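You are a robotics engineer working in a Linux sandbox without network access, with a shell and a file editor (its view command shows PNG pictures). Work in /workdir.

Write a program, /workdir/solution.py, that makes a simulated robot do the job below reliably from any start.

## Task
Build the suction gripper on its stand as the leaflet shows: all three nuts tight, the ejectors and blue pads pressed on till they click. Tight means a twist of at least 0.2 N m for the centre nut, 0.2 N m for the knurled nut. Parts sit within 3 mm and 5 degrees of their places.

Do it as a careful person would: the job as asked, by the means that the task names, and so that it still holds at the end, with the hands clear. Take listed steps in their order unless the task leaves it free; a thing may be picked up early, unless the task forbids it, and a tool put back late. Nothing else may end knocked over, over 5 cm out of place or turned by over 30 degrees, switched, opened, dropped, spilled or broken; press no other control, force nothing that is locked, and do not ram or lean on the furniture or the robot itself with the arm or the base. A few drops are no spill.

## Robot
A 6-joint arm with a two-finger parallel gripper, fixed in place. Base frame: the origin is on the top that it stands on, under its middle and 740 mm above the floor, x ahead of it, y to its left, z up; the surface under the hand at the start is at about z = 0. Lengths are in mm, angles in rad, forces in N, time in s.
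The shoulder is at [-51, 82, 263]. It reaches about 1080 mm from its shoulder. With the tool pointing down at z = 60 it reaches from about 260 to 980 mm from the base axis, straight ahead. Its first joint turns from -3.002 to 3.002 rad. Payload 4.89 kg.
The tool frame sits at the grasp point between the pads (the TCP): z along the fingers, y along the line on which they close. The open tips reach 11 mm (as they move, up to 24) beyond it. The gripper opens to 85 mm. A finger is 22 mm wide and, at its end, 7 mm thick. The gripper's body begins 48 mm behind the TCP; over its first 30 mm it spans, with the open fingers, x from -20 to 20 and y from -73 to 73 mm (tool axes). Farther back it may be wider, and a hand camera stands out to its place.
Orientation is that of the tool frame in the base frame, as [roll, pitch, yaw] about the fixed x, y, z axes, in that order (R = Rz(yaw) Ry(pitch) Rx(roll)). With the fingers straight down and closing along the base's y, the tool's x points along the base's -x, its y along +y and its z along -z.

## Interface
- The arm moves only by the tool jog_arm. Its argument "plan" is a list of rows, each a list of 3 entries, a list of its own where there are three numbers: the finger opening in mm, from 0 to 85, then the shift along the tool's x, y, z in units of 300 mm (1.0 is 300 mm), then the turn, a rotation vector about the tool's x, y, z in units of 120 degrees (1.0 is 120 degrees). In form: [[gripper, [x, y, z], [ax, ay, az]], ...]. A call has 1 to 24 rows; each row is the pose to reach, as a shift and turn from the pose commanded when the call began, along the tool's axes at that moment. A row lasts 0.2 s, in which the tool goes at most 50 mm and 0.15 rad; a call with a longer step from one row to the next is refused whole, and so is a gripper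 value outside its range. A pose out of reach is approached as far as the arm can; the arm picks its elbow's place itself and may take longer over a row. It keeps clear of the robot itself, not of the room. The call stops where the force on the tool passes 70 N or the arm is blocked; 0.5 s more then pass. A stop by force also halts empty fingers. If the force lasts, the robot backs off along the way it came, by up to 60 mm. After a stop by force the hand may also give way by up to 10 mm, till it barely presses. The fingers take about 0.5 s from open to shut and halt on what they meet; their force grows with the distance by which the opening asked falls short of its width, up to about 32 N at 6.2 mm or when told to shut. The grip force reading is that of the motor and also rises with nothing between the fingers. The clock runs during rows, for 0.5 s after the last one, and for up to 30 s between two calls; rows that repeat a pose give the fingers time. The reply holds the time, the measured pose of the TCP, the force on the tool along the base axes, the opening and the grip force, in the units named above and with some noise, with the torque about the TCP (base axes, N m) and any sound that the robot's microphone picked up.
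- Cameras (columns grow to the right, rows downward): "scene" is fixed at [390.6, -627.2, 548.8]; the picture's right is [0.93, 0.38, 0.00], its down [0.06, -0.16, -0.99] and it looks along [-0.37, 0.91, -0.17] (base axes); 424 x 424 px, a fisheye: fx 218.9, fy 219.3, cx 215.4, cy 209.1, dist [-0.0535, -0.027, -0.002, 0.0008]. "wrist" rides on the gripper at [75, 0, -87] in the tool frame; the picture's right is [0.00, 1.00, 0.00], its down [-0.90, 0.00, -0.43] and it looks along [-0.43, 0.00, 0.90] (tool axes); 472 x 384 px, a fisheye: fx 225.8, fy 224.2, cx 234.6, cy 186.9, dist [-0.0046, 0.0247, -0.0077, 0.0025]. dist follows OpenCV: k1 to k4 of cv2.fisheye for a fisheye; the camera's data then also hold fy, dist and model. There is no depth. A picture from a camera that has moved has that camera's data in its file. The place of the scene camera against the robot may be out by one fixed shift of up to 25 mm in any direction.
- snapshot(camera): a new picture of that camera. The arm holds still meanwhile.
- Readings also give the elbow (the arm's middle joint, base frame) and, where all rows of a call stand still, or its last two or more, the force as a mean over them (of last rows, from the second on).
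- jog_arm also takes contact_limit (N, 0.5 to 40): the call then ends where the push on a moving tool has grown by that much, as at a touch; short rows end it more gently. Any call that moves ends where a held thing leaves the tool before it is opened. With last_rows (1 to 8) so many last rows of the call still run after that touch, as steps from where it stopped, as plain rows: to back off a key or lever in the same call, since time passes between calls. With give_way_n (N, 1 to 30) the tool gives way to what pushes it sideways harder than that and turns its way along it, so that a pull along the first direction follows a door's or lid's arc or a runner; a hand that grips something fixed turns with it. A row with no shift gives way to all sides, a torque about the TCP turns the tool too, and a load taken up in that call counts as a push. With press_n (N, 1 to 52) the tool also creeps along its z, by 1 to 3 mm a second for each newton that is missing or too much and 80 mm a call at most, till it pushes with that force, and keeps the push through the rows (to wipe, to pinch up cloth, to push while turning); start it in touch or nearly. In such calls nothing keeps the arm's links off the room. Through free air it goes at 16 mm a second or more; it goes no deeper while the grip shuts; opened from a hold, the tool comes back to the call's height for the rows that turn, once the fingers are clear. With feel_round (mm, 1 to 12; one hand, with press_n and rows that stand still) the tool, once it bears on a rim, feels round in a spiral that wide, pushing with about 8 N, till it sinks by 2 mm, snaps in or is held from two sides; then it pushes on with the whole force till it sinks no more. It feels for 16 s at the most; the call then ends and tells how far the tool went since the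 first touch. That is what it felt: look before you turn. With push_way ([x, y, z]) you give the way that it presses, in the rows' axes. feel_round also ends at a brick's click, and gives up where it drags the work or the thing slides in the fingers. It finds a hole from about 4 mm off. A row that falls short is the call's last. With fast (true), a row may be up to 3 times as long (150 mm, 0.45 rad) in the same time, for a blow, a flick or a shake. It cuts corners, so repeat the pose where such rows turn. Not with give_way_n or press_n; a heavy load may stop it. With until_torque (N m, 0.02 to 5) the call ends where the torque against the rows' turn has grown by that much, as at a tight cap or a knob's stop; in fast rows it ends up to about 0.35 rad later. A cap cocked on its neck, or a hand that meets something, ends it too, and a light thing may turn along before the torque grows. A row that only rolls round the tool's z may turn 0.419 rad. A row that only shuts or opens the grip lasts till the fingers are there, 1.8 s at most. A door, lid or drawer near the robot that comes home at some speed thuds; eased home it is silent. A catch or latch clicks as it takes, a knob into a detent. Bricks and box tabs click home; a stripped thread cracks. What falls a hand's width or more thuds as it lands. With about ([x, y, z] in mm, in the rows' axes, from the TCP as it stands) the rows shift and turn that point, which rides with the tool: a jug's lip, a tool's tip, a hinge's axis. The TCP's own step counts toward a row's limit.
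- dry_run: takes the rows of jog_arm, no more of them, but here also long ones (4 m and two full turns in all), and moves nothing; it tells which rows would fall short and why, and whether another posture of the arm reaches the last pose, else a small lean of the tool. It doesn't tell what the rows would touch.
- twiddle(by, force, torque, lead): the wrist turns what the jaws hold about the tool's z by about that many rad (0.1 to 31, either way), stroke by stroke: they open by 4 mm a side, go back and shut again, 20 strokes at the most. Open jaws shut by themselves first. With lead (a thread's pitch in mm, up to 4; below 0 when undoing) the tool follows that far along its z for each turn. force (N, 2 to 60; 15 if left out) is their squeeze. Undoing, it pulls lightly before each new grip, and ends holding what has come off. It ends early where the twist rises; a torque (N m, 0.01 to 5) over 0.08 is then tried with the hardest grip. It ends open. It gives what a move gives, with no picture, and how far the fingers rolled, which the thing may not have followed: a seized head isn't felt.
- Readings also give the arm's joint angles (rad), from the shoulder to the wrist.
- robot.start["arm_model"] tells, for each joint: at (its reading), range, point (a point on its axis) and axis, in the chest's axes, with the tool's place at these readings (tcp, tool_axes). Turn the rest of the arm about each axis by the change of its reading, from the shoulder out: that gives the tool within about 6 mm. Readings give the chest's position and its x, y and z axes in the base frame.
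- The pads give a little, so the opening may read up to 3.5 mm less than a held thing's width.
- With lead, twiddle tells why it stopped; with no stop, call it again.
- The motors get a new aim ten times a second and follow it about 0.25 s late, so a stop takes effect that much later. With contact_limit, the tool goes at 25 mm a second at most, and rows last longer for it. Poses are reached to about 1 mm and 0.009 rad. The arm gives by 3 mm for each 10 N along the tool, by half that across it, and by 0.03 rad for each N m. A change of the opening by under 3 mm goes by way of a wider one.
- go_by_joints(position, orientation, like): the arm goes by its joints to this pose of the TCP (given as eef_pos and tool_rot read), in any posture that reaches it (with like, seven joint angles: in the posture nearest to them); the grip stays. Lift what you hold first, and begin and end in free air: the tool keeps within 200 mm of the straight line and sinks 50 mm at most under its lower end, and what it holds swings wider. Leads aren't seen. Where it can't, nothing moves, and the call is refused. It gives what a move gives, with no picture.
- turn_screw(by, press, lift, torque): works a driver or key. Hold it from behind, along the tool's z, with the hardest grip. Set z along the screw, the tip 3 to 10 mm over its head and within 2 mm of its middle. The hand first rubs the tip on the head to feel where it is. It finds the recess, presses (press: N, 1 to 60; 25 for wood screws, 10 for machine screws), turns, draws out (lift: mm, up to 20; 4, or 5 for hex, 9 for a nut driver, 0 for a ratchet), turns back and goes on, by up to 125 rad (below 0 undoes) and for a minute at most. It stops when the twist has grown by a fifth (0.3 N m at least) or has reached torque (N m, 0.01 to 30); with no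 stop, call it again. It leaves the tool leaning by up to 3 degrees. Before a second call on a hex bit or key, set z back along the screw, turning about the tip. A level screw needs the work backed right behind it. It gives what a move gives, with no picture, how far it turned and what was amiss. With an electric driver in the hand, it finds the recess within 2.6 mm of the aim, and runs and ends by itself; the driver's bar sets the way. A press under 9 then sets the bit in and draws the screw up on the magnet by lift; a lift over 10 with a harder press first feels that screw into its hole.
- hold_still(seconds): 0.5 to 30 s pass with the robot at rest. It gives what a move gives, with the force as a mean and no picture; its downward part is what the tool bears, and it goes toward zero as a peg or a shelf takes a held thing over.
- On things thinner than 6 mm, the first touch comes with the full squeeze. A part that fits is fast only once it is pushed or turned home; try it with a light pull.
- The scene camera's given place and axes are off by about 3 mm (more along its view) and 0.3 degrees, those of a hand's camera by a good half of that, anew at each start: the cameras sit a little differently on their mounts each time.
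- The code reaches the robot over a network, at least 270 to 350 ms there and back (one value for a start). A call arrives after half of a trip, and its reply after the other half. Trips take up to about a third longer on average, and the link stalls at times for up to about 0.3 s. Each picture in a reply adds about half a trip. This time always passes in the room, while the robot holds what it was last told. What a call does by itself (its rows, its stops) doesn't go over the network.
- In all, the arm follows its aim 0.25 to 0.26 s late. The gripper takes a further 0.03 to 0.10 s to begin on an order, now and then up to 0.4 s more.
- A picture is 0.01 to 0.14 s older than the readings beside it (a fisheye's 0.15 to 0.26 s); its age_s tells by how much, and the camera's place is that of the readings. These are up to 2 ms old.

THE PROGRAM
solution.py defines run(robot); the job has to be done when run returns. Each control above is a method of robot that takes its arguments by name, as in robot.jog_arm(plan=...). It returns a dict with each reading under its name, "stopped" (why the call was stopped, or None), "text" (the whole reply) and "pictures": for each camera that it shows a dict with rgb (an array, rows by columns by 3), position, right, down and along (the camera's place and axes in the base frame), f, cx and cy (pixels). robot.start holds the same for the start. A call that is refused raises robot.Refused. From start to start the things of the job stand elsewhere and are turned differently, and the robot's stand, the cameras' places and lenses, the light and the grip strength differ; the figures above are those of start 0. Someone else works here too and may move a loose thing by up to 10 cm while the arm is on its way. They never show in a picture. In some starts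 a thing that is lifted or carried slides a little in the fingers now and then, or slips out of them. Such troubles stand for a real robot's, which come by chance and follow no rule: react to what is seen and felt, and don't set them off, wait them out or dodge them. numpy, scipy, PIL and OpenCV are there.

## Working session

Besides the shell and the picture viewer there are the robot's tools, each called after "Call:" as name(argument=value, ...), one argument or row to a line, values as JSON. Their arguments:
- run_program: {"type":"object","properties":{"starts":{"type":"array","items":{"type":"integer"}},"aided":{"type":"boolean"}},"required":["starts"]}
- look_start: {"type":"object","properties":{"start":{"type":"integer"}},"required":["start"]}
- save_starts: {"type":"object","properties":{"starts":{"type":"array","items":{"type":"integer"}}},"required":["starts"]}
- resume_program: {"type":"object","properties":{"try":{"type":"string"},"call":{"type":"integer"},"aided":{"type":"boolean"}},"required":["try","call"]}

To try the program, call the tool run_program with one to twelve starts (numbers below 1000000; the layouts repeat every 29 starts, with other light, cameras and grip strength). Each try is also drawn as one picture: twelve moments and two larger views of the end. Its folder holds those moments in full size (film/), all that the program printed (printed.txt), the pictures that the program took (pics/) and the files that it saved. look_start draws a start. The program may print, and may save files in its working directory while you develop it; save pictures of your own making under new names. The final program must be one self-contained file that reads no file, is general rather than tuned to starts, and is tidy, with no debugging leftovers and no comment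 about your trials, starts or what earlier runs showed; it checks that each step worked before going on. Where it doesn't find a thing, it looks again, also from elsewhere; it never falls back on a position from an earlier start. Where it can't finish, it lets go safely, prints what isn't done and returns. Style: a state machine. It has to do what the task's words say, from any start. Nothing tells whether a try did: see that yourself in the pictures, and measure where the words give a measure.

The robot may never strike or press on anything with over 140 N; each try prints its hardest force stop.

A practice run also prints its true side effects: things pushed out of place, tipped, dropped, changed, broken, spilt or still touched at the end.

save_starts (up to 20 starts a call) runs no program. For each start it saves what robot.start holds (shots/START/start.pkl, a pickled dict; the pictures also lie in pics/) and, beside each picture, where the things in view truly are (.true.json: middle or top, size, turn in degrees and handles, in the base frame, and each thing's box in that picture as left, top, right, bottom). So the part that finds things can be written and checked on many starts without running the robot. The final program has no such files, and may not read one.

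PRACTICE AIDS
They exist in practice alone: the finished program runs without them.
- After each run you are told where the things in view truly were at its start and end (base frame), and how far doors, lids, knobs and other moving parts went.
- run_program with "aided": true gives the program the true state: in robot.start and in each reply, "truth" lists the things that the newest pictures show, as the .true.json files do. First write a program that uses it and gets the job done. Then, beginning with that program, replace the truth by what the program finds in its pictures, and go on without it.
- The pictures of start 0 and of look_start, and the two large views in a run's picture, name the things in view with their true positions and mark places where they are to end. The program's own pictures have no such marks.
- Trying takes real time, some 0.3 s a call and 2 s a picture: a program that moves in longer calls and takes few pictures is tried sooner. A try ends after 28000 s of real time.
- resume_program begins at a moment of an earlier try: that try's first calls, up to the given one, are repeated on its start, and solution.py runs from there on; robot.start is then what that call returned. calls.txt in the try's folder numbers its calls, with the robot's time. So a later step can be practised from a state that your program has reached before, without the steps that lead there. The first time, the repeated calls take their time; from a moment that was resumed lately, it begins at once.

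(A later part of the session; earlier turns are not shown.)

Call:
run_program(
  starts=[0,1,2,4,5,6,8,10,11,19,23,28],
  aided=true,
)

```text
start 0: the program ran to its end; ended at 1605 s after 627 calls; force stops 0; side effects: none; picture: runs/022_start0/film.png
truly, at the start (base frame, mm): flange adapter middle [430.0, 134.0, 10.0], turned -153.0 degrees; cross beam middle [481.0, 24.0, 27.0], turned 31.0 degrees; pad plate middle [280.0, -170.0, 21.0], turned 91.0 degrees; pad plate middle [343.0, 145.0, 29.0], turned 14.0 degrees; centre nut middle [273.0, -63.0, 7.0], turned -145.0 degrees; knurled nut middle [550.0, -23.0, 7.0], turned -171.0 degrees; knurled nut middle [372.0, -153.0, 7.0], turned -44.0 degrees; vacuum ejector middle [615.0, 225.0, 18.0], turned -148.0 degrees; vacuum ejector middle [818.0, 704.0, 18.0], turned -42.0 degrees; suction pad middle [780.0, 408.0, 10.0], turned 164.0 degrees; suction pad middle [627.0, 449.0, 18.0], turned -41.0 degrees; suction pad middle [732.0, 298.0, 10.0], turned -153.0 degrees; suction pad middle [674.0, 352.0, 10.0], turned -32.0 degrees; suction pad middle [580.0, 342.0, 10.0], turned 52.0 degrees; suction pad middle [805.0, 447.0, 10.0], turned 180.0 degrees; suction pad middle [695.0, 690.0, 10.0], turned -29.0 degrees
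truly, at the end (base frame, mm): flange adapter middle [513.0, 265.0, 60.0], turned -135.0 degrees; cross beam middle [512.0, 265.0, 87.0], turned 45.0 degrees; pad plate middle [598.0, 351.0, 103.0], turned 45.0 degrees; pad plate middle [426.0, 178.0, 103.0], turned -135.0 degrees; centre nut middle [513.0, 265.0, 89.0], turned -113.0 degrees; knurled nut middle [426.0, 179.0, 97.0], turned -167.0 degrees; knurled nut middle [599.0, 351.0, 97.0], turned -12.0 degrees; vacuum ejector middle [467.0, 219.0, 100.0], turned -135.0 degrees; vacuum ejector middle [558.0, 310.0, 100.0], turned 45.0 degrees; suction pad middle [550.0, 375.0, 126.0], turned 164.0 degrees; suction pad middle [378.0, 202.0, 126.0], turned -40.0 degrees; suction pad middle [474.0, 154.0, 126.0], turned -150.0 degrees; suction pad middle [623.0, 303.0, 126.0], turned -176.0 degrees; suction pad middle [450.0, 130.0, 126.0], turned 27.0 degrees; suction pad middle [646.0, 328.0, 126.0], turned -180.0 degrees; suction pad middle [574.0, 399.0, 126.0], turned -28.0 degrees
218 pick: the fingers didn't close on the pad
221 pick: the pad isn't where it was
249 pick: the fingers met something beside the pad
260 pick: the fingers met something beside the pad
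271 pick: the fingers met something beside the pad
1274 put_aside: something lies on the spot
the gripper is built

start 1: the program ran to its end; ended at 1684 s after 646 calls; force stops 0; side effects: none; picture: runs/022_start1/film.png
truly, at the start (base frame, mm): flange adapter middle [277.0, 330.0, 10.0], turned 95.0 degrees; cross beam middle [401.0, 516.0, 25.0], turned 91.0 degrees; pad plate middle [352.0, 113.0, 23.0], turned 168.0 degrees; pad plate middle [188.0, 323.0, 29.0], turned 10.0 degrees; centre nut middle [92.0, 196.0, 8.0], turned 55.0 degrees; knurled nut middle [349.0, 306.0, 8.0], turned 102.0 degrees; knurled nut middle [469.0, 349.0, 8.0], turned 150.0 degrees; vacuum ejector middle [359.0, 883.0, 18.0], turned -133.0 degrees; vacuum ejector middle [513.0, 501.0, 18.0], turned 84.0 degrees; suction pad middle [458.0, 735.0, 11.0], turned -12.0 degrees; suction pad middle [389.0, 795.0, 11.0], turned 136.0 degrees; suction pad middle [483.0, 798.0, 11.0], turned -127.0 degrees; suction pad middle [479.0, 635.0, 11.0], turned 47.0 degrees; suction pad middle [307.0, 646.0, 11.0], turned -15.0 degrees; suction pad middle [358.0, 701.0, 11.0], turned -63.0 degrees; suction pad middle [172.0, 659.0, 11.0], turned 75.0 degrees
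truly, at the end (base frame, mm): flange adapter middle [275.0, 500.0, 60.0], turned 90.0 degrees; cross beam middle [275.0, 500.0, 87.0], turned 89.0 degrees; pad plate middle [273.0, 378.0, 103.0], turned 89.0 degrees; pad plate middle [277.0, 622.0, 103.0], turned -91.0 degrees; centre nut middle [275.0, 500.0, 89.0], turned 39.0 degrees; knurled nut middle [273.0, 378.0, 97.0], turned 130.0 degrees; knurled nut middle [277.0, 622.0, 97.0], turned 148.0 degrees; vacuum ejector middle [277.0, 564.0, 100.0], turned -91.0 degrees; vacuum ejector middle [274.0, 436.0, 100.0], turned 90.0 degrees; suction pad middle [328.0, 638.0, 126.0], turned 18.0 degrees; suction pad middle [226.0, 606.0, 126.0], turned 134.0 degrees; suction pad middle [226.0, 640.0, 126.0], turned -130.0 degrees; suction pad middle [324.0, 395.0, 126.0], turned 77.0 degrees; suction pad middle [324.0, 361.0, 126.0], turned -16.0 degrees; suction pad middle [328.0, 604.0, 127.0], turned -49.0 degrees; suction pad middle [222.0, 362.0, 126.0], turned 104.0 degrees
192 pick: the fingers didn't close on the cross beam
203 pick: the cross beam isn't where it was
385 put_on: the centre nut slipped out of the fingers
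397 fasten: the centre nut isn't in its seat
722 pick: the pad plate isn't where it was
791 choose: the pad plate can't be grasped
the gripper is built

start 2: the program ran to its end; ended at 1542 s after 576 calls; force stops 0; side effects: none; picture: runs/022_start2/film.png
truly, at the start (base frame, mm): flange adapter middle [468.0, 352.0, 10.0], turned -141.0 degrees; cross beam middle [284.0, 474.0, 27.0], turned -123.0 degrees; pad plate middle [201.0, 239.0, 35.0], turned -84.0 degrees; pad plate middle [397.0, 201.0, 21.0], turned 171.0 degrees; centre nut middle [274.0, 122.0, 7.0], turned 147.0 degrees; knurled nut middle [267.0, 366.0, 7.0], turned 92.0 degrees; knurled nut middle [335.0, 195.0, 7.0], turned 162.0 degrees; vacuum ejector middle [357.0, 730.0, 18.0], turned -45.0 degrees; vacuum ejector middle [113.0, 783.0, 18.0], turned 31.0 degrees; suction pad middle [129.0, 897.0, 10.0], turned -52.0 degrees; suction pad middle [400.0, 554.0, 10.0], turned 126.0 degrees; suction pad middle [390.0, 665.0, 10.0], turned 76.0 degrees; suction pad middle [157.0, 505.0, 10.0], turned -109.0 degrees; suction pad middle [245.0, 910.0, 18.0], turned 60.0 degrees; suction pad middle [240.0, 662.0, 10.0], turned -130.0 degrees; suction pad middle [260.0, 840.0, 18.0], turned -21.0 degrees
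truly, at the end (base frame, mm): flange adapter middle [275.0, 549.0, 60.0], turned -90.0 degrees; cross beam middle [275.0, 549.0, 87.0], turned -90.0 degrees; pad plate middle [274.0, 427.0, 103.0], turned -90.0 degrees; pad plate middle [276.0, 671.0, 103.0], turned 90.0 degrees; centre nut middle [275.0, 550.0, 89.0], turned -170.0 degrees; knurled nut middle [274.0, 427.0, 97.0], turned 40.0 degrees; knurled nut middle [276.0, 671.0, 97.0], turned -168.0 degrees; vacuum ejector middle [275.0, 485.0, 100.0], turned 89.0 degrees; vacuum ejector middle [275.0, 613.0, 100.0], turned 90.0 degrees; suction pad middle [225.0, 689.0, 126.0], turned -52.0 degrees; suction pad middle [324.0, 410.0, 126.0], turned -150.0 degrees; suction pad middle [325.0, 444.0, 126.0], turned -14.0 degrees; suction pad middle [327.0, 688.0, 126.0], turned -166.0 degrees; suction pad middle [222.0, 410.0, 126.0], turned -108.0 degrees; suction pad middle [225.0, 655.0, 126.0], turned 60.0 degrees; suction pad middle [223.0, 444.0, 126.0], turned -100.0 degrees
154 pick: the flange adapter isn't where it was
240 put_aside: the cross beam slipped out of the fingers
the gripper is built

start 4: the program ran to its end; ended at 1427 s after 548 calls; force stops 0; side effects: none; picture: runs/022_start4/film.png
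truly, at the start (base frame, mm): flange adapter middle [336.0, 341.0, 10.0], turned 23.0 degrees; cross beam middle [363.0, 570.0, 24.0], turned 119.0 degrees; pad plate middle [185.0, 313.0, 21.0], turned -44.0 degrees; pad plate middle [466.0, 25.0, 21.0], turned -15.0 degrees; centre nut middle [239.0, 378.0, 7.0], turned 131.0 degrees; knurled nut middle [375.0, 189.0, 7.0], turned -165.0 degrees; knurled nut middle [400.0, 271.0, 7.0], turned -67.0 degrees; vacuum ejector middle [191.0, 670.0, 18.0], turned -86.0 degrees; vacuum ejector middle [155.0, 918.0, 18.0], turned 61.0 degrees; suction pad middle [443.0, 854.0, 10.0], turned 34.0 degrees; suction pad middle [446.0, 744.0, 10.0], turned -124.0 degrees; suction pad middle [113.0, 824.0, 10.0], turned 62.0 degrees; suction pad middle [382.0, 751.0, 10.0], turned -74.0 degrees; suction pad middle [508.0, 614.0, 10.0], turned -24.0 degrees; suction pad middle [300.0, 962.0, 10.0], turned 110.0 degrees; suction pad middle [182.0, 728.0, 10.0], turned 126.0 degrees
truly, at the end (base frame, mm): flange adapter middle [275.0, 500.0, 60.0], turned 90.0 degrees; cross beam middle [275.0, 499.0, 87.0], turned 90.0 degrees; pad plate middle [275.0, 377.0, 103.0], turned -90.0 degrees; pad plate middle [275.0, 621.0, 103.0], turned -89.0 degrees; centre nut middle [275.0, 500.0, 89.0], turned 138.0 degrees; knurled nut middle [275.0, 621.0, 97.0], turned -158.0 degrees; knurled nut middle [275.0, 377.0, 97.0], turned -61.0 degrees; vacuum ejector middle [275.0, 435.0, 100.0], turned 90.0 degrees; vacuum ejector middle [275.0, 563.0, 100.0], turned 91.0 degrees; suction pad middle [326.0, 605.0, 126.0], turned 4.0 degrees; suction pad middle [224.0, 394.0, 126.0], turned -127.0 degrees; suction pad middle [224.0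, 604.0, 126.0], turned 62.0 degrees; suction pad middle [326.0, 394.0, 126.0], turned -75.0 degrees; suction pad middle [326.0, 360.0, 126.0], turned -26.0 degrees; suction pad middle [224.0, 638.0, 126.0], turned 173.0 degrees; suction pad middle [326.0, 639.0, 126.0], turned 15.0 degrees
520 pick: the pad plate isn't where it was
the gripper is built

start 5: the program ran to its end; ended at 1370 s after 513 calls; force stops 0; side effects: none; picture: runs/022_start5/film.png
truly, at the start (base frame, mm): flange adapter middle [444.0, -41.0, 10.0], turned -47.0 degrees; cross beam middle [675.0, 210.0, 23.0], turned 24.0 degrees; pad plate middle [343.0, -81.0, 29.0], turned 165.0 degrees; pad plate middle [354.0, -255.0, 21.0], turned -49.0 degrees; centre nut middle [490.0, 103.0, 7.0], turned -107.0 degrees; knurled nut middle [546.0, 30.0, 7.0], turned 24.0 degrees; knurled nut middle [602.0, 139.0, 7.0], turned -98.0 degrees; vacuum ejector middle [601.0, 375.0, 18.0], turned 63.0 degrees; suction pad middle [874.0, 324.0, 10.0], turned 69.0 degrees; suction pad middle [890.0, 436.0, 10.0], turned 168.0 degrees; suction pad middle [584.0, 485.0, 10.0], turned 54.0 degrees; suction pad middle [659.0, 344.0, 10.0], turned 128.0 degrees; suction pad middle [692.0, 617.0, 10.0], turned 9.0 degrees; suction pad middle [549.0, 407.0, 10.0], turned -143.0 degrees
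truly, at the end (base frame, mm): flange adapter middle [548.0, 230.0, 60.0], turned 45.0 degrees; cross beam middle [548.0, 230.0, 87.0], turned 45.0 degrees; pad plate middle [461.0, 143.0, 103.0], turned -135.0 degrees; pad plate middle [634.0, 316.0, 103.0], turned 45.0 degrees; centre nut middle [548.0, 230.0, 89.0], turned 97.0 degrees; knurled nut middle [634.0, 316.0, 97.0], turned 25.0 degrees; knurled nut middle [462.0, 143.0, 97.0], turned -97.0 degrees; vacuum ejector middle [593.0, 275.0, 100.0], turned -135.0 degrees; vacuum ejector middle [503.0, 184.0, 100.0], turned 44.0 degrees; suction pad middle [658.0, 268.0, 126.0], turned 67.0 degrees; suction pad middle [682.0, 292.0, 126.0], turned 140.0 degrees; suction pad middle [437.0, 191.0, 126.0], turned 53.0 degrees; suction pad middle [485.0, 95.0, 126.0], turned 95.0 degrees; suction pad middle [586.0, 340.0, 126.0], turned 10.0 degrees; suction pad middle [509.0, 119.0, 126.0], turned -38.0 degrees; suction pad middle [610.0, 364.0, 126.0], turned 114.0 degrees
the gripper is built

start 6: the program ran to its end; ended at 1783 s after 729 calls; force stops 0; side effects: none; picture: runs/022_start6/film.png
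truly, at the start (base frame, mm): flange adapter middle [419.0, 54.0, 10.0], turned 130.0 degrees; cross beam middle [597.0, 110.0, 33.0], turned 45.0 degrees; pad plate middle [323.0, -110.0, 33.0], turned 66.0 degrees; pad plate middle [319.0, 120.0, 23.0], turned 51.0 degrees; centre nut middle [230.0, -148.0, 7.0], turned -147.0 degrees; knurled nut middle [437.0, -36.0, 7.0], turned -110.0 degrees; vacuum ejector middle [789.0, 632.0, 18.0], turned 83.0 degrees; vacuum ejector middle [729.0, 255.0, 18.0], turned 38.0 degrees; suction pad middle [703.0, 319.0, 10.0], turned 167.0 degrees; suction pad middle [598.0, 310.0, 10.0], turned 49.0 degrees; suction pad middle [541.0, 355.0, 10.0], turned -140.0 degrees; suction pad middle [724.0, 450.0, 18.0], turned 45.0 degrees; suction pad middle [808.0, 373.0, 10.0], turned 143.0 degrees; suction pad middle [769.0, 326.0, 10.0], turned 50.0 degrees; suction pad middle [482.0, 356.0, 10.0], turned 108.0 degrees; leaflet middle [213.0, 335.0, 133.0], turned 37.0 degrees
truly, at the end (base frame, mm): flange adapter middle [477.0, 230.0, 60.0], turned -134.0 degrees; cross beam middle [477.0, 230.0, 87.0], turned 45.0 degrees; pad plate middle [563.0, 316.0, 103.0], turned 43.0 degrees; pad plate middle [390.0, 144.0, 103.0], turned -135.0 degrees; centre nut middle [477.0, 230.0, 89.0], turned -80.0 degrees; knurled nut middle [563.0, 316.0, 97.0], turned 116.0 degrees; knurled nut middle [390.0, 144.0, 97.0], turned -97.0 degrees; vacuum ejector middle [522.0, 275.0, 100.0], turned 44.0 degrees; vacuum ejector middle [432.0, 185.0, 100.0], turned 46.0 degrees; suction pad middle [541.0, 365.0, 126.0], turned 149.0 degrees; suction pad middle [438.0, 120.0, 126.0], turned 139.0 degrees; suction pad middle [414.0,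 96.0, 126.0], turned -13.0 degrees; suction pad middle [610.0, 290.0, 126.0], turned 148.0 degrees; suction pad middle [586.0, 267.0, 126.0], turned 54.0 degrees; suction pad middle [342.0, 168.0, 126.0], turned 109.0 degrees; leaflet middle [213.0, 335.0, 133.0], turned 37.0 degrees
1332 put_aside: something lies on the spot
1689 fasten: the pad doesn't go home
1708 fasten: the pad doesn't go home
1724 fasten: the pad doesn't go home
1742 fasten: the pad doesn't go home
1761 fasten: the pad doesn't go home
1777 fasten: the pad doesn't go home
the gripper is built

start 8: the program ran to its end; ended at 1651 s after 600 calls; force stops 0; side effects: none; picture: runs/022_start8/film.png
truly, at the start (base frame, mm): flange adapter middle [406.0, 279.0, 10.0], turned -57.0 degrees; cross beam middle [336.0, 491.0, 26.0], turned 69.0 degrees; pad plate middle [371.0, 115.0, 21.0], turned 125.0 degrees; pad plate middle [217.0, 243.0, 29.0], turned -65.0 degrees; centre nut middle [221.0, 321.0, 7.0], turned 44.0 degrees; knurled nut middle [293.0, 169.0, 7.0], turned 1.0 degrees; knurled nut middle [350.0, 28.0, 7.0], turned -115.0 degrees; vacuum ejector middle [97.0, 520.0, 18.0], turned 14.0 degrees; vacuum ejector middle [226.0, 571.0, 18.0], turned 180.0 degrees; suction pad middle [288.0, 795.0, 10.0], turned 58.0 degrees; suction pad middle [300.0, 670.0, 10.0], turned 180.0 degrees; suction pad middle [348.0, 714.0, 10.0], turned -44.0 degrees; suction pad middle [171.0, 830.0, 18.0], turned 5.0 degrees; suction pad middle [291.0, 715.0, 10.0], turned -136.0 degrees; suction pad middle [228.0, 506.0, 20.0], turned -97.0 degrees; suction pad middle [442.0, 691.0, 10.0], turned -127.0 degrees
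truly, at the end (base frame, mm): flange adapter middle [225.0, 450.0, 60.0], turned -90.0 degrees; cross beam middle [225.0, 449.0, 87.0], turned -90.0 degrees; pad plate middle [224.0, 327.0, 103.0], turned 90.0 degrees; pad plate middle [225.0, 571.0, 103.0], turned -90.0 degrees; centre nut middle [225.0, 450.0, 89.0], turned 16.0 degrees; knurled nut middle [225.0, 327.0, 97.0], turned -27.0 degrees; knurled nut middle [226.0, 571.0, 97.0], turned -63.0 degrees; vacuum ejector middle [226.0, 513.0, 100.0], turned -91.0 degrees; vacuum ejector middle [225.0, 385.0, 100.0], turned -90.0 degrees; suction pad middle [174.0, 554.0, 126.0], turned 118.0 degrees; suction pad middle [173.0, 310.0, 126.0], turned 179.0 degrees; suction pad middle [276.0, 554.0, 126.0], turned -45.0 degrees; suction pad middle [174.0, 588.0, 126.0], turned 3.0 degrees; suction pad middle [275.0, 344.0, 126.0], turned -106.0 degrees; suction pad middle [275.0, 310.0, 126.0], turned -92.0 degrees; suction pad middle [276.0, 588.0, 126.0], turned -93.0 degrees
144 pick: the pad isn't where it was
291 pick: the fingers didn't close on the cross beam
292 pick: the cross beam isn't where it was
the gripper is built

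start 10: the program ran to its end; ended at 1328 s after 482 calls; force stops 0; side effects: none; picture: runs/022_start10/film.png
truly, at the start (base frame, mm): flange adapter middle [400.0, 192.0, 10.0], turned 29.0 degrees; cross beam middle [668.0, 110.0, 33.0], turned 45.0 degrees; pad plate middle [433.0, -156.0, 29.0], turned 173.0 degrees; pad plate middle [476.0, 60.0, 21.0], turned -10.0 degrees; centre nut middle [372.0, -171.0, 7.0], turned 125.0 degrees; knurled nut middle [237.0, -106.0, 7.0], turned -123.0 degrees; knurled nut middle [427.0, -92.0, 8.0], turned 71.0 degrees; vacuum ejector middle [519.0, 334.0, 18.0], turned -85.0 degrees; vacuum ejector middle [668.0, 335.0, 18.0], turned 39.0 degrees; suction pad middle [719.0, 581.0, 10.0], turned 155.0 degrees; suction pad middle [622.0, 300.0, 10.0], turned 109.0 degrees; suction pad middle [858.0, 326.0, 10.0], turned 119.0 degrees; suction pad middle [812.0, 222.0, 10.0], turned 7.0 degrees; suction pad middle [806.0, 281.0, 10.0], turned -32.0 degrees; suction pad middle [599.0, 457.0, 10.0], turned -85.0 degrees; suction pad middle [723.0, 448.0, 18.0], turned 58.0 degrees
truly, at the end (base frame, mm): flange adapter middle [547.0, 230.0, 60.0], turned 45.0 degrees; cross beam middle [547.0, 230.0, 87.0], turned 45.0 degrees; pad plate middle [634.0, 316.0, 103.0], turned -135.0 degrees; pad plate middle [461.0, 144.0, 103.0], turned 45.0 degrees; centre nut middle [548.0, 230.0, 89.0], turned 125.0 degrees; knurled nut middle [634.0, 316.0, 97.0], turned -58.0 degrees; knurled nut middle [461.0, 144.0, 97.0], turned 77.0 degrees; vacuum ejector middle [593.0, 275.0, 100.0], turned -135.0 degrees; vacuum ejector middle [502.0, 185.0, 100.0], turned 46.0 degrees; suction pad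 middle [610.0, 364.0, 126.0], turned 156.0 degrees; suction pad middle [413.0, 168.0, 126.0], turned -162.0 degrees; suction pad middle [682.0, 292.0, 126.0], turned 119.0 degrees; suction pad middle [509.0, 120.0, 126.0], turned 39.0 degrees; suction pad middle [658.0, 268.0, 126.0], turned -31.0 degrees; suction pad middle [437.0, 192.0, 126.0], turned -83.0 degrees; suction pad middle [586.0, 341.0, 126.0], turned 42.0 degrees
129 pick: the pad plate isn't where it was
561 put_on: the pad plate slipped out of the fingers
the gripper is built

start 11: the program ran to its end; ended at 1501 s after 550 calls; force stops 0; side effects: none; picture: runs/022_start11/film.png
truly, at the start (base frame, mm): flange adapter middle [457.0, 274.0, 10.0], turned 60.0 degrees; cross beam middle [358.0, 489.0, 22.0], turned 95.0 degrees; pad plate middle [402.0, 221.0, 21.0], turned -155.0 degrees; pad plate middle [430.0, 88.0, 21.0], turned 70.0 degrees; centre nut middle [202.0, 381.0, 7.0], turned 144.0 degrees; knurled nut middle [264.0, 384.0, 7.0], turned -27.0 degrees; knurled nut middle [329.0, 337.0, 7.0], turned 98.0 degrees; vacuum ejector middle [120.0, 928.0, 18.0], turned 65.0 degrees; suction pad middle [509.0, 571.0, 10.0], turned -56.0 degrees; suction pad middle [155.0, 725.0, 10.0], turned 49.0 degrees; suction pad middle [294.0, 629.0, 9.0], turned -108.0 degrees; suction pad middle [418.0, 750.0, 10.0], turned 146.0 degrees; suction pad middle [248.0, 619.0, 10.0], turned -66.0 degrees; suction pad middle [384.0, 959.0, 10.0], turned 172.0 degrees; suction pad middle [426.0, 697.0, 10.0], turned -97.0 degrees; suction pad middle [388.0, 854.0, 10.0], turned -85.0 degrees
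truly, at the end (base frame, mm): flange adapter middle [275.0, 500.0, 60.0], turned 90.0 degrees; cross beam middle [275.0, 499.0, 87.0], turned 90.0 degrees; pad plate middle [275.0, 377.0, 103.0], turned -90.0 degrees; pad plate middle [275.0, 621.0, 103.0], turned 90.0 degrees; centre nut middle [275.0, 500.0, 89.0], turned 146.0 degrees; knurled nut middle [275.0, 377.0, 97.0], turned -49.0 degrees; knurled nut middle [275.0, 621.0, 97.0], turned 78.0 degrees; vacuum ejector middle [275.0, 563.0, 100.0], turned 91.0 degrees; vacuum ejector middle [275.0, 435.0, 100.0], turned -89.0 degrees; suction pad middle [326.0, 394.0, 126.0], turned -27.0 degrees; suction pad middle [224.0, 394.0, 126.0], turned 50.0 degrees; suction pad middle [223.0, 359.0, 130.0], turned -125.0 degrees; suction pad middle [224.0, 604.0, 126.0], turned 147.0 degrees; suction pad middle [326.0, 360.0, 126.0], turned -98.0 degrees; suction pad middle [224.0, 638.0, 126.0], turned 148.0 degrees; suction pad middle [326.0, 604.0, 126.0], turned -99.0 degrees
the gripper is built

start 19: the program ran to its end; ended at 809 s after 266 calls; force stops 0; side effects: none; picture: runs/022_start19/film.png
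truly, at the start (base frame, mm): flange adapter middle [533.0, 8.0, 10.0], turned 28.0 degrees; cross beam middle [464.0, 196.0, 26.0], turned -99.0 degrees; pad plate middle [227.0, -170.0, 28.0], turned -55.0 degrees; pad plate middle [414.0, -75.0, 21.0], turned -145.0 degrees; centre nut middle [576.0, -55.0, 7.0], turned 173.0 degrees; knurled nut middle [371.0, 117.0, 7.0], turned 126.0 degrees; knurled nut middle [262.0, -196.0, 7.0], turned -96.0 degrees; vacuum ejector middle [768.0, 300.0, 18.0], turned -167.0 degrees; vacuum ejector middle [722.0, 253.0, 18.0], turned 93.0 degrees; suction pad middle [701.0, 156.0, 14.0], turned 28.0 degrees; suction pad middle [607.0, 323.0, 10.0], turned -94.0 degrees; suction pad middle [685.0, 568.0, 10.0], turned -123.0 degrees; suction pad middle [818.0, 611.0, 10.0], turned 137.0 degrees; suction pad middle [602.0, 111.0, 10.0], turned -38.0 degrees; suction pad middle [736.0, 420.0, 18.0], turned -70.0 degrees; suction pad middle [879.0, 631.0, 10.0], turned 39.0 degrees
truly, at the end (base frame, mm): flange adapter middle [548.0, 230.0, 60.0], turned 45.0 degrees; cross beam middle [547.0, 230.0, 87.0], turned -135.0 degrees; pad plate middle [227.0, -170.0, 28.0], turned -55.0 degrees; pad plate middle [461.0, 144.0, 103.0], turned -135.0 degrees; centre nut middle [548.0, 230.0, 89.0], turned 172.0 degrees; knurled nut middle [371.0, 117.0, 7.0], turned 126.0 degrees; knurled nut middle [262.0, -196.0, 7.0], turned -96.0 degrees; vacuum ejector middle [768.0, 300.0, 18.0], turned -167.0 degrees; vacuum ejector middle [722.0, 253.0, 18.0], turned 93.0 degrees; suction pad middle [701.0, 156.0, 14.0], turned 28.0 degrees; suction pad middle [544.0, 376.0, 10.0], turned -83.0 degrees; suction pad middle [685.0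, 568.0, 10.0], turned -123.0 degrees; suction pad middle [818.0, 611.0, 10.0], turned 137.0 degrees; suction pad middle [602.0, 111.0, 10.0], turned -38.0 degrees; suction pad middle [736.0, 420.0, 18.0], turned -70.0 degrees; suction pad middle [953.0, 394.0, 10.0], turned -152.0 degrees
495 choose: the pad plate can't be grasped
508 choose: the pad plate can't be grasped
519 choose: the pad plate can't be grasped
534 choose: the pad plate can't be grasped
548 choose: the pad plate can't be grasped
566 choose: the pad plate can't be grasped
583 choose: the pad plate can't be grasped
599 choose: the pad plate can't be grasped
614 choose: the pad plate can't be grasped
628 choose: the pad plate can't be grasped
641 choose: the pad plate can't be grasped
656 choose: the pad plate can't be grasped
670 choose: the pad plate can't be grasped
684 choose: the pad plate can't be grasped
697 choose: the pad plate can't be grasped
710 choose: the pad plate can't be grasped
725 choose: the pad plate can't be grasped
742 choose: the pad plate can't be grasped
756 choose: the pad plate can't be grasped
776 choose: the pad plate can't be grasped
794 choose: the pad plate can't be grasped
not done: pad plate, knurled nut, knurled nut, ejector, ejector, pad, pad, pad, pad, pad, pad, pad, pad

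start 23: the program ran to its end; ended at 1507 s after 576 calls; force stops 0; side effects: none; picture: runs/022_start23/film.png
truly, at the start (base frame, mm): flange adapter middle [456.0, -8.0, 10.0], turned -52.0 degrees; cross beam middle [259.0, 500.0, 25.0], turned -35.0 degrees; pad plate middle [425.0, 56.0, 21.0], turned -29.0 degrees; pad plate middle [327.0, 227.0, 23.0], turned 25.0 degrees; centre nut middle [258.0, -119.0, 8.0], turned -141.0 degrees; knurled nut middle [169.0, 192.0, 8.0], turned -66.0 degrees; knurled nut middle [378.0, 247.0, 8.0], turned -24.0 degrees; vacuum ejector middle [451.0, 594.0, 18.0], turned 177.0 degrees; vacuum ejector middle [444.0, 773.0, 18.0], turned -5.0 degrees; suction pad middle [353.0, 790.0, 11.0], turned -77.0 degrees; suction pad middle [73.0, 682.0, 11.0], turned 8.0 degrees; suction pad middle [387.0, 858.0, 11.0], turned 19.0 degrees; suction pad middle [442.0, 877.0, 11.0], turned -26.0 degrees; suction pad middle [493.0, 688.0, 11.0], turned 158.0 degrees; suction pad middle [131.0, 655.0, 11.0], turned -8.0 degrees; suction pad middle [171.0, 737.0, 11.0], turned 90.0 degrees
truly, at the end (base frame, mm): flange adapter middle [275.0, 400.0, 60.0], turned 90.0 degrees; cross beam middle [275.0, 400.0, 87.0], turned -90.0 degrees; pad plate middle [274.0, 522.0, 103.0], turned -90.0 degrees; pad plate middle [275.0, 277.0, 103.0], turned -89.0 degrees; centre nut middle [275.0, 400.0, 89.0], turned -56.0 degrees; knurled nut middle [275.0, 522.0, 97.0], turned -60.0 degrees; knurled nut middle [275.0, 278.0, 97.0], turned -53.0 degrees; vacuum ejector middle [275.0, 336.0, 100.0], turned -89.0 degrees; vacuum ejector middle [275.0, 464.0, 100.0], turned 91.0 degrees; suction pad middle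 [223.0, 505.0, 126.0], turned -76.0 degrees; suction pad middle [223.0, 294.0, 127.0], turned -21.0 degrees; suction pad middle [325.0, 539.0, 126.0], turned 18.0 degrees; suction pad middle [223.0, 539.0, 126.0], turned -21.0 degrees; suction pad middle [325.0, 295.0, 126.0], turned -172.0 degrees; suction pad middle [224.0, 260.0, 126.0], turned -125.0 degrees; suction pad middle [325.0, 505.0, 126.0], turned 60.0 degrees
the gripper is built

start 28: the program ran to its end; ended at 1919 s after 747 calls; force stops 0; side effects: none; picture: runs/022_start28/film.png
truly, at the start (base frame, mm): flange adapter middle [581.0, 130.0, 10.0], turned 88.0 degrees; cross beam middle [634.0, 74.0, 33.0], turned 45.0 degrees; pad plate middle [468.0, -49.0, 21.0], turned -139.0 degrees; pad plate middle [318.0, -249.0, 21.0], turned 173.0 degrees; centre nut middle [443.0, -156.0, 7.0], turned -116.0 degrees; knurled nut middle [382.0, 89.0, 7.0], turned -164.0 degrees; knurled nut middle [448.0, 41.0, 7.0], turned -71.0 degrees; vacuum ejector middle [699.0, 61.0, 18.0], turned -178.0 degrees; vacuum ejector middle [646.0, 199.0, 18.0], turned 175.0 degrees; suction pad middle [630.0, 286.0, 10.0], turned -143.0 degrees; suction pad middle [511.0, 324.0, 10.0], turned 33.0 degrees; suction pad middle [682.0, 256.0, 10.0], turned -144.0 degrees; suction pad middle [714.0, 415.0, 18.0], turned -49.0 degrees; suction pad middle [634.0, 308.0, 10.0], turned 1.0 degrees; suction pad middle [706.0, 361.0, 18.0], turned -76.0 degrees; suction pad middle [829.0, 331.0, 10.0], turned -71.0 degrees
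truly, at the end (base frame, mm): flange adapter middle [513.0, 194.0, 60.0], turned 45.0 degrees; cross beam middle [513.0, 194.0, 87.0], turned 45.0 degrees; pad plate middle [426.0, 107.0, 103.0], turned -135.0 degrees; pad plate middle [599.0, 280.0, 103.0], turned -135.0 degrees; centre nut middle [513.0, 194.0, 89.0], turned -80.0 degrees; knurled nut middle [600.0, 280.0, 97.0], turned 97.0 degrees; knurled nut middle [427.0, 107.0, 97.0], turned 177.0 degrees; vacuum ejector middle [559.0, 239.0, 100.0], turned -135.0 degrees; vacuum ejector middle [468.0, 148.0, 100.0], turned -134.0 degrees; suction pad middle [474.0, 83.0, 126.0], turned -145.0 degrees; suction pad middle [450.0, 59.0, 126.0], turned 34.0 degrees; suction pad middle [623.0, 231.0, 126.0], turned -146.0 degrees; suction pad middle [551.0, 304.0, 126.0], turned -50.0 degrees; suction pad middle [378.0, 131.0, 126.0], turned -117.0 degrees; suction pad middle [402.0, 155.0, 126.0], turned -76.0 degrees; suction pad middle [647.0, 256.0, 126.0], turned -103.0 degrees
193 put_aside: the knurled nut slipped out of the fingers
664 pick: the pad plate slipped out of the fingers
1550 choose: the pad can't be grasped
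1569 choose: the pad can't be grasped
1586 choose: the pad can't be grasped
1603 choose: the pad can't be grasped
1620 choose: the pad can't be grasped
1638 choose: the pad can't be grasped
1658 choose: the pad can't be grasped
1677 choose: the pad can't be grasped
1695 choose: the pad can't be grasped
1712 choose: the pad can't be grasped
1732 choose: the pad can't be grasped
1749 choose: the pad can't be grasped
1768 choose: the pad can't be grasped
1786 choose: the pad can't be grasped
1804 choose: the pad can't be grasped
1820 choose: the pad can't be grasped
1836 choose: the pad can't be grasped
1852 choose: the pad can't be grasped
1868 choose: the pad can't be grasped
1885 choose: the pad can't be grasped
1902 choose: the pad can't be grasped
not done: pad
```

```bash
cd /workdir && wc -l dev/*.py && cat mk.sh && ls runs | tail -20 && cat tmp/gp.out | cut -c1-200 | head -60
```

```text
    39 dev/base0.py
    51 dev/dbg.py
    14 dev/e1.py
    14 dev/e10.py
    14 dev/e2.py
    24 dev/e3.py
    45 dev/e4.py
    48 dev/e5.py
    61 dev/e6.py
    67 dev/e7.py
    68 dev/e8.py
    21 dev/e9.py
   282 dev/p1_geo.py
   299 dev/p2_vision.py
   197 dev/p3_world.py
   121 dev/p4_hand.py
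   172 dev/p5_parts.py
   220 dev/p6_find.py
   203 dev/p7_grasp.py
   627 dev/p8_job.py
  2587 total
#!/bin/bash
cd /workdir; cat dev/p[1-8]_*.py "$@" > solution.py; python3 -m py_compile solution.py; date
019_start9
020_start12
020_start13
020_start14
020_start17
020_start7
020_start9
021_start0
022_start0
022_start1
022_start10
022_start11
022_start19
022_start2
022_start23
022_start28
022_start4
022_start5
022_start6
022_start8
011_start1 cpu 23 rows 440 ['EARLY pad0.0', 'regrasp cross4.9', 'missing centre nut', 'regrasp eject3.3']
010_start0 cpu 28 rows 559 ['EARLY pad p1.1', 'EARLY pad0.0', 'EARLY pad0.0', 'FLIP', 'regrasp centr0.0', 'unflip', 'FLIP', 'regrasp pad p0.1', 'unflip', 'regrasp eject4.9', 'regrasp pad3.3']
011_start4 cpu 31 rows 556 ['EARLY centr0.0', 'cross1.2', 'eject1.2', 'regrasp eject3.3', 'regrasp pad3.3', 'regrasp pad3.5', 'regrasp pad3.6']
011_start2 cpu 67 rows 571 ['EARLY pad0.0', 'EARLY eject0.1', 'regrasp cross5.0', 'FLIP', 'regrasp centr0.9', 'unflip', 'FLIP', 'regrasp pad p0.3', 'unflip', 'regrasp pad3.3', 'regrasp pad3.3', 'pad1.
011_start5 cpu 31 rows 504 ['EARLY pad0.0', 'EARLY eject0.0', 'centr1.0', 'regrasp eject3.3', 'regrasp pad3.3', 'regrasp pad5.1']
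010_start6 cpu 44 rows 577 ['FLIP', 'EARLY pad p1.9', 'unflip', 'EARLY pad0.0', 'EARLY pad0.0', 'EARLY pad0.0', 'FLIP', 'regrasp centr0.0', 'unflip', 'regrasp pad p3.4', 'regrasp knurl5.1', 'regrasp e
011_start7 cpu 62 rows 497 ['EARLY pad p5.3', 'EARLY pad0.0', 'EARLY pad1.6', 'EARLY pad0.0', 'EARLY eject0.1', 'EARLY knurl0.0', 'regrasp pad3.3', 'regrasp pad3.3']
011_start8 cpu 41 rows 600 ['EARLY pad p0.6', 'EARLY pad0.0', 'EARLY eject0.1', 'EARLY centr0.0', 'regrasp cross4.9', 'regrasp knurl3.3', 'regrasp knurl3.3', 'eject1.4', 'eject1.9', 'regrasp pad0.0', 
011_start9 cpu 28 rows 509 ['EARLY pad p1.1', 'EARLY pad0.0', 'EARLY pad0.0', 'EARLY pad0.7', 'EARLY knurl0.0']
011_start10 cpu 27 rows 464 ['EARLY pad p0.1', 'EARLY pad0.0', 'EARLY eject0.0', 'regrasp knurl5.2']
010_start11 cpu 31 rows 490 ['EARLY pad0.0', 'EARLY pad4.5', 'EARLY knurl0.0', 'EARLY knurl0.0', 'regrasp eject3.3', 'regrasp pad4.4']
011_start12 cpu 27 rows 487 ['EARLY pad p0.0', 'EARLY pad0.0', 'EARLY pad0.0', 'EARLY pad0.0', 'EARLY knurl0.0', 'regrasp eject3.3', 'regrasp pad4.2']
011_start14 cpu 18 rows 467 ['EARLY pad p0.0', 'EARLY pad p2.5', 'EARLY pad0.0', 'pad1.2', 'pad1.1', 'regrasp pad4.4']
012_start16 cpu 19 rows 490 ['EARLY pad p0.0', 'EARLY pad0.0', 'EARLY eject0.0', 'FLIP', 'regrasp knurl0.0', 'unflip', 'pad1.1', 'regrasp pad3.5']
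011_start15 cpu 37 rows 578 ['EARLY pad p0.2', 'EARLY pad0.0', 'EARLY pad0.0', 'EARLY pad0.0', 'EARLY pad0.0', 'EARLY pad4.3', 'EARLY eject0.0', 'knurl1.4', 'regrasp pad3.6']
012_start17 cpu 26 rows 578 ['EARLY pad p0.2', 'EARLY pad0.0', 'EARLY pad0.0', 'EARLY eject0.1', 'EARLY knurl0.1', 'regrasp eject4.7', 'regrasp pad3.3']
012_start18 cpu 27 rows 470 ['EARLY pad0.0', 'EARLY pad0.0', 'EARLY pad0.0', 'eject1.6', 'regrasp pad4.3', 'regrasp pad4.3']
012_start19 cpu 27 rows 533 ['EARLY pad0.0', 'FLIP', 'regrasp pad p9.5', 'unflip', 'regrasp knurl3.3', 'eject1.5', 'regrasp pad3.5', 'regrasp pad3.5', 'regrasp pad4.7']
012_start20 cpu 18 rows 432 ['EARLY pad p0.2', 'EARLY pad0.0', 'FLIP', 'regrasp pad p4.3', 'unflip', 'missing knurled nut', 'missing knurled nut', 'pad1.1']
012_start22 cpu 20 rows 497 ['EARLY pad p0.1', 'EARLY pad0.0', 'EARLY knurl0.0', 'regrasp centr3.3', 'pad p6.0', 'missing knurled nut', 'regrasp eject3.6']
012_start21 cpu 29 rows 597 ['EARLY pad p1.9', 'EARLY pad0.0', 'EARLY pad2.6', 'EARLY pad0.0', 'FLIP', 'regrasp centr0.0', 'unflip', 'regrasp pad p3.5', 'FLIP', 'regrasp knurl0.0', 'unflip', 'regrasp 
012_start23 cpu 29 rows 696 ['EARLY pad p2.4', 'FLIP', 'regrasp centr0.0', 'unflip', 'FLIP', 'regrasp knurl0.0', 'unflip', 'regrasp pad0.0', 'FLIP', 'unflip', 'regrasp pad0.0', 'FLIP', 'unflip', 'regr
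012_start24 cpu 28 rows 541 ['EARLY pad p0.0', 'EARLY pad0.0', 'EARLY pad0.0', 'EARLY eject0.0', 'regrasp centr7.4', 'FLIP', 'regrasp pad p0.9', 'unflip', 'regrasp pad3.5']
012_start26 cpu 21 rows 495 ['EARLY pad p0.1', 'EARLY pad0.0', 'EARLY pad0.0', 'EARLY pad1.0', 'EARLY eject0.1', 'pad1.0']
012_start25 cpu 26 rows 499 ['FLIP', 'EARLY pad p0.2', 'unflip', 'EARLY pad0.0', 'EARLY pad0.0', 'FLIP', 'EARLY knurl0.0', 'unflip', 'regrasp eject3.9', 'pad1.5']
012_start27 cpu 36 rows 479 ['EARLY pad p0.0', 'EARLY pad0.0', 'FLIP', 'regrasp knurl0.0', 'unflip', 'regrasp pad3.3']
010_start28 cpu 56 rows 585 ['EARLY pad0.0', 'EARLY pad0.0', 'EARLY pad0.1', 'EARLY pad9.1', 'EARLY eject0.0', 'EARLY knurl0.0', 'EARLY knurl0.0', 'regrasp pad6.5', 'regrasp pad3.5', "SETBACK the pad 
011_start32 cpu 33 rows 567 ['EARLY pad0.0', 'EARLY pad0.0', 'EARLY pad0.0', 'pad p2.0', 'FLIP', 'regrasp pad p0.2', 'unflip', 'regrasp pad3.3', 'regrasp pad4.3', 'regrasp pad4.7']
```

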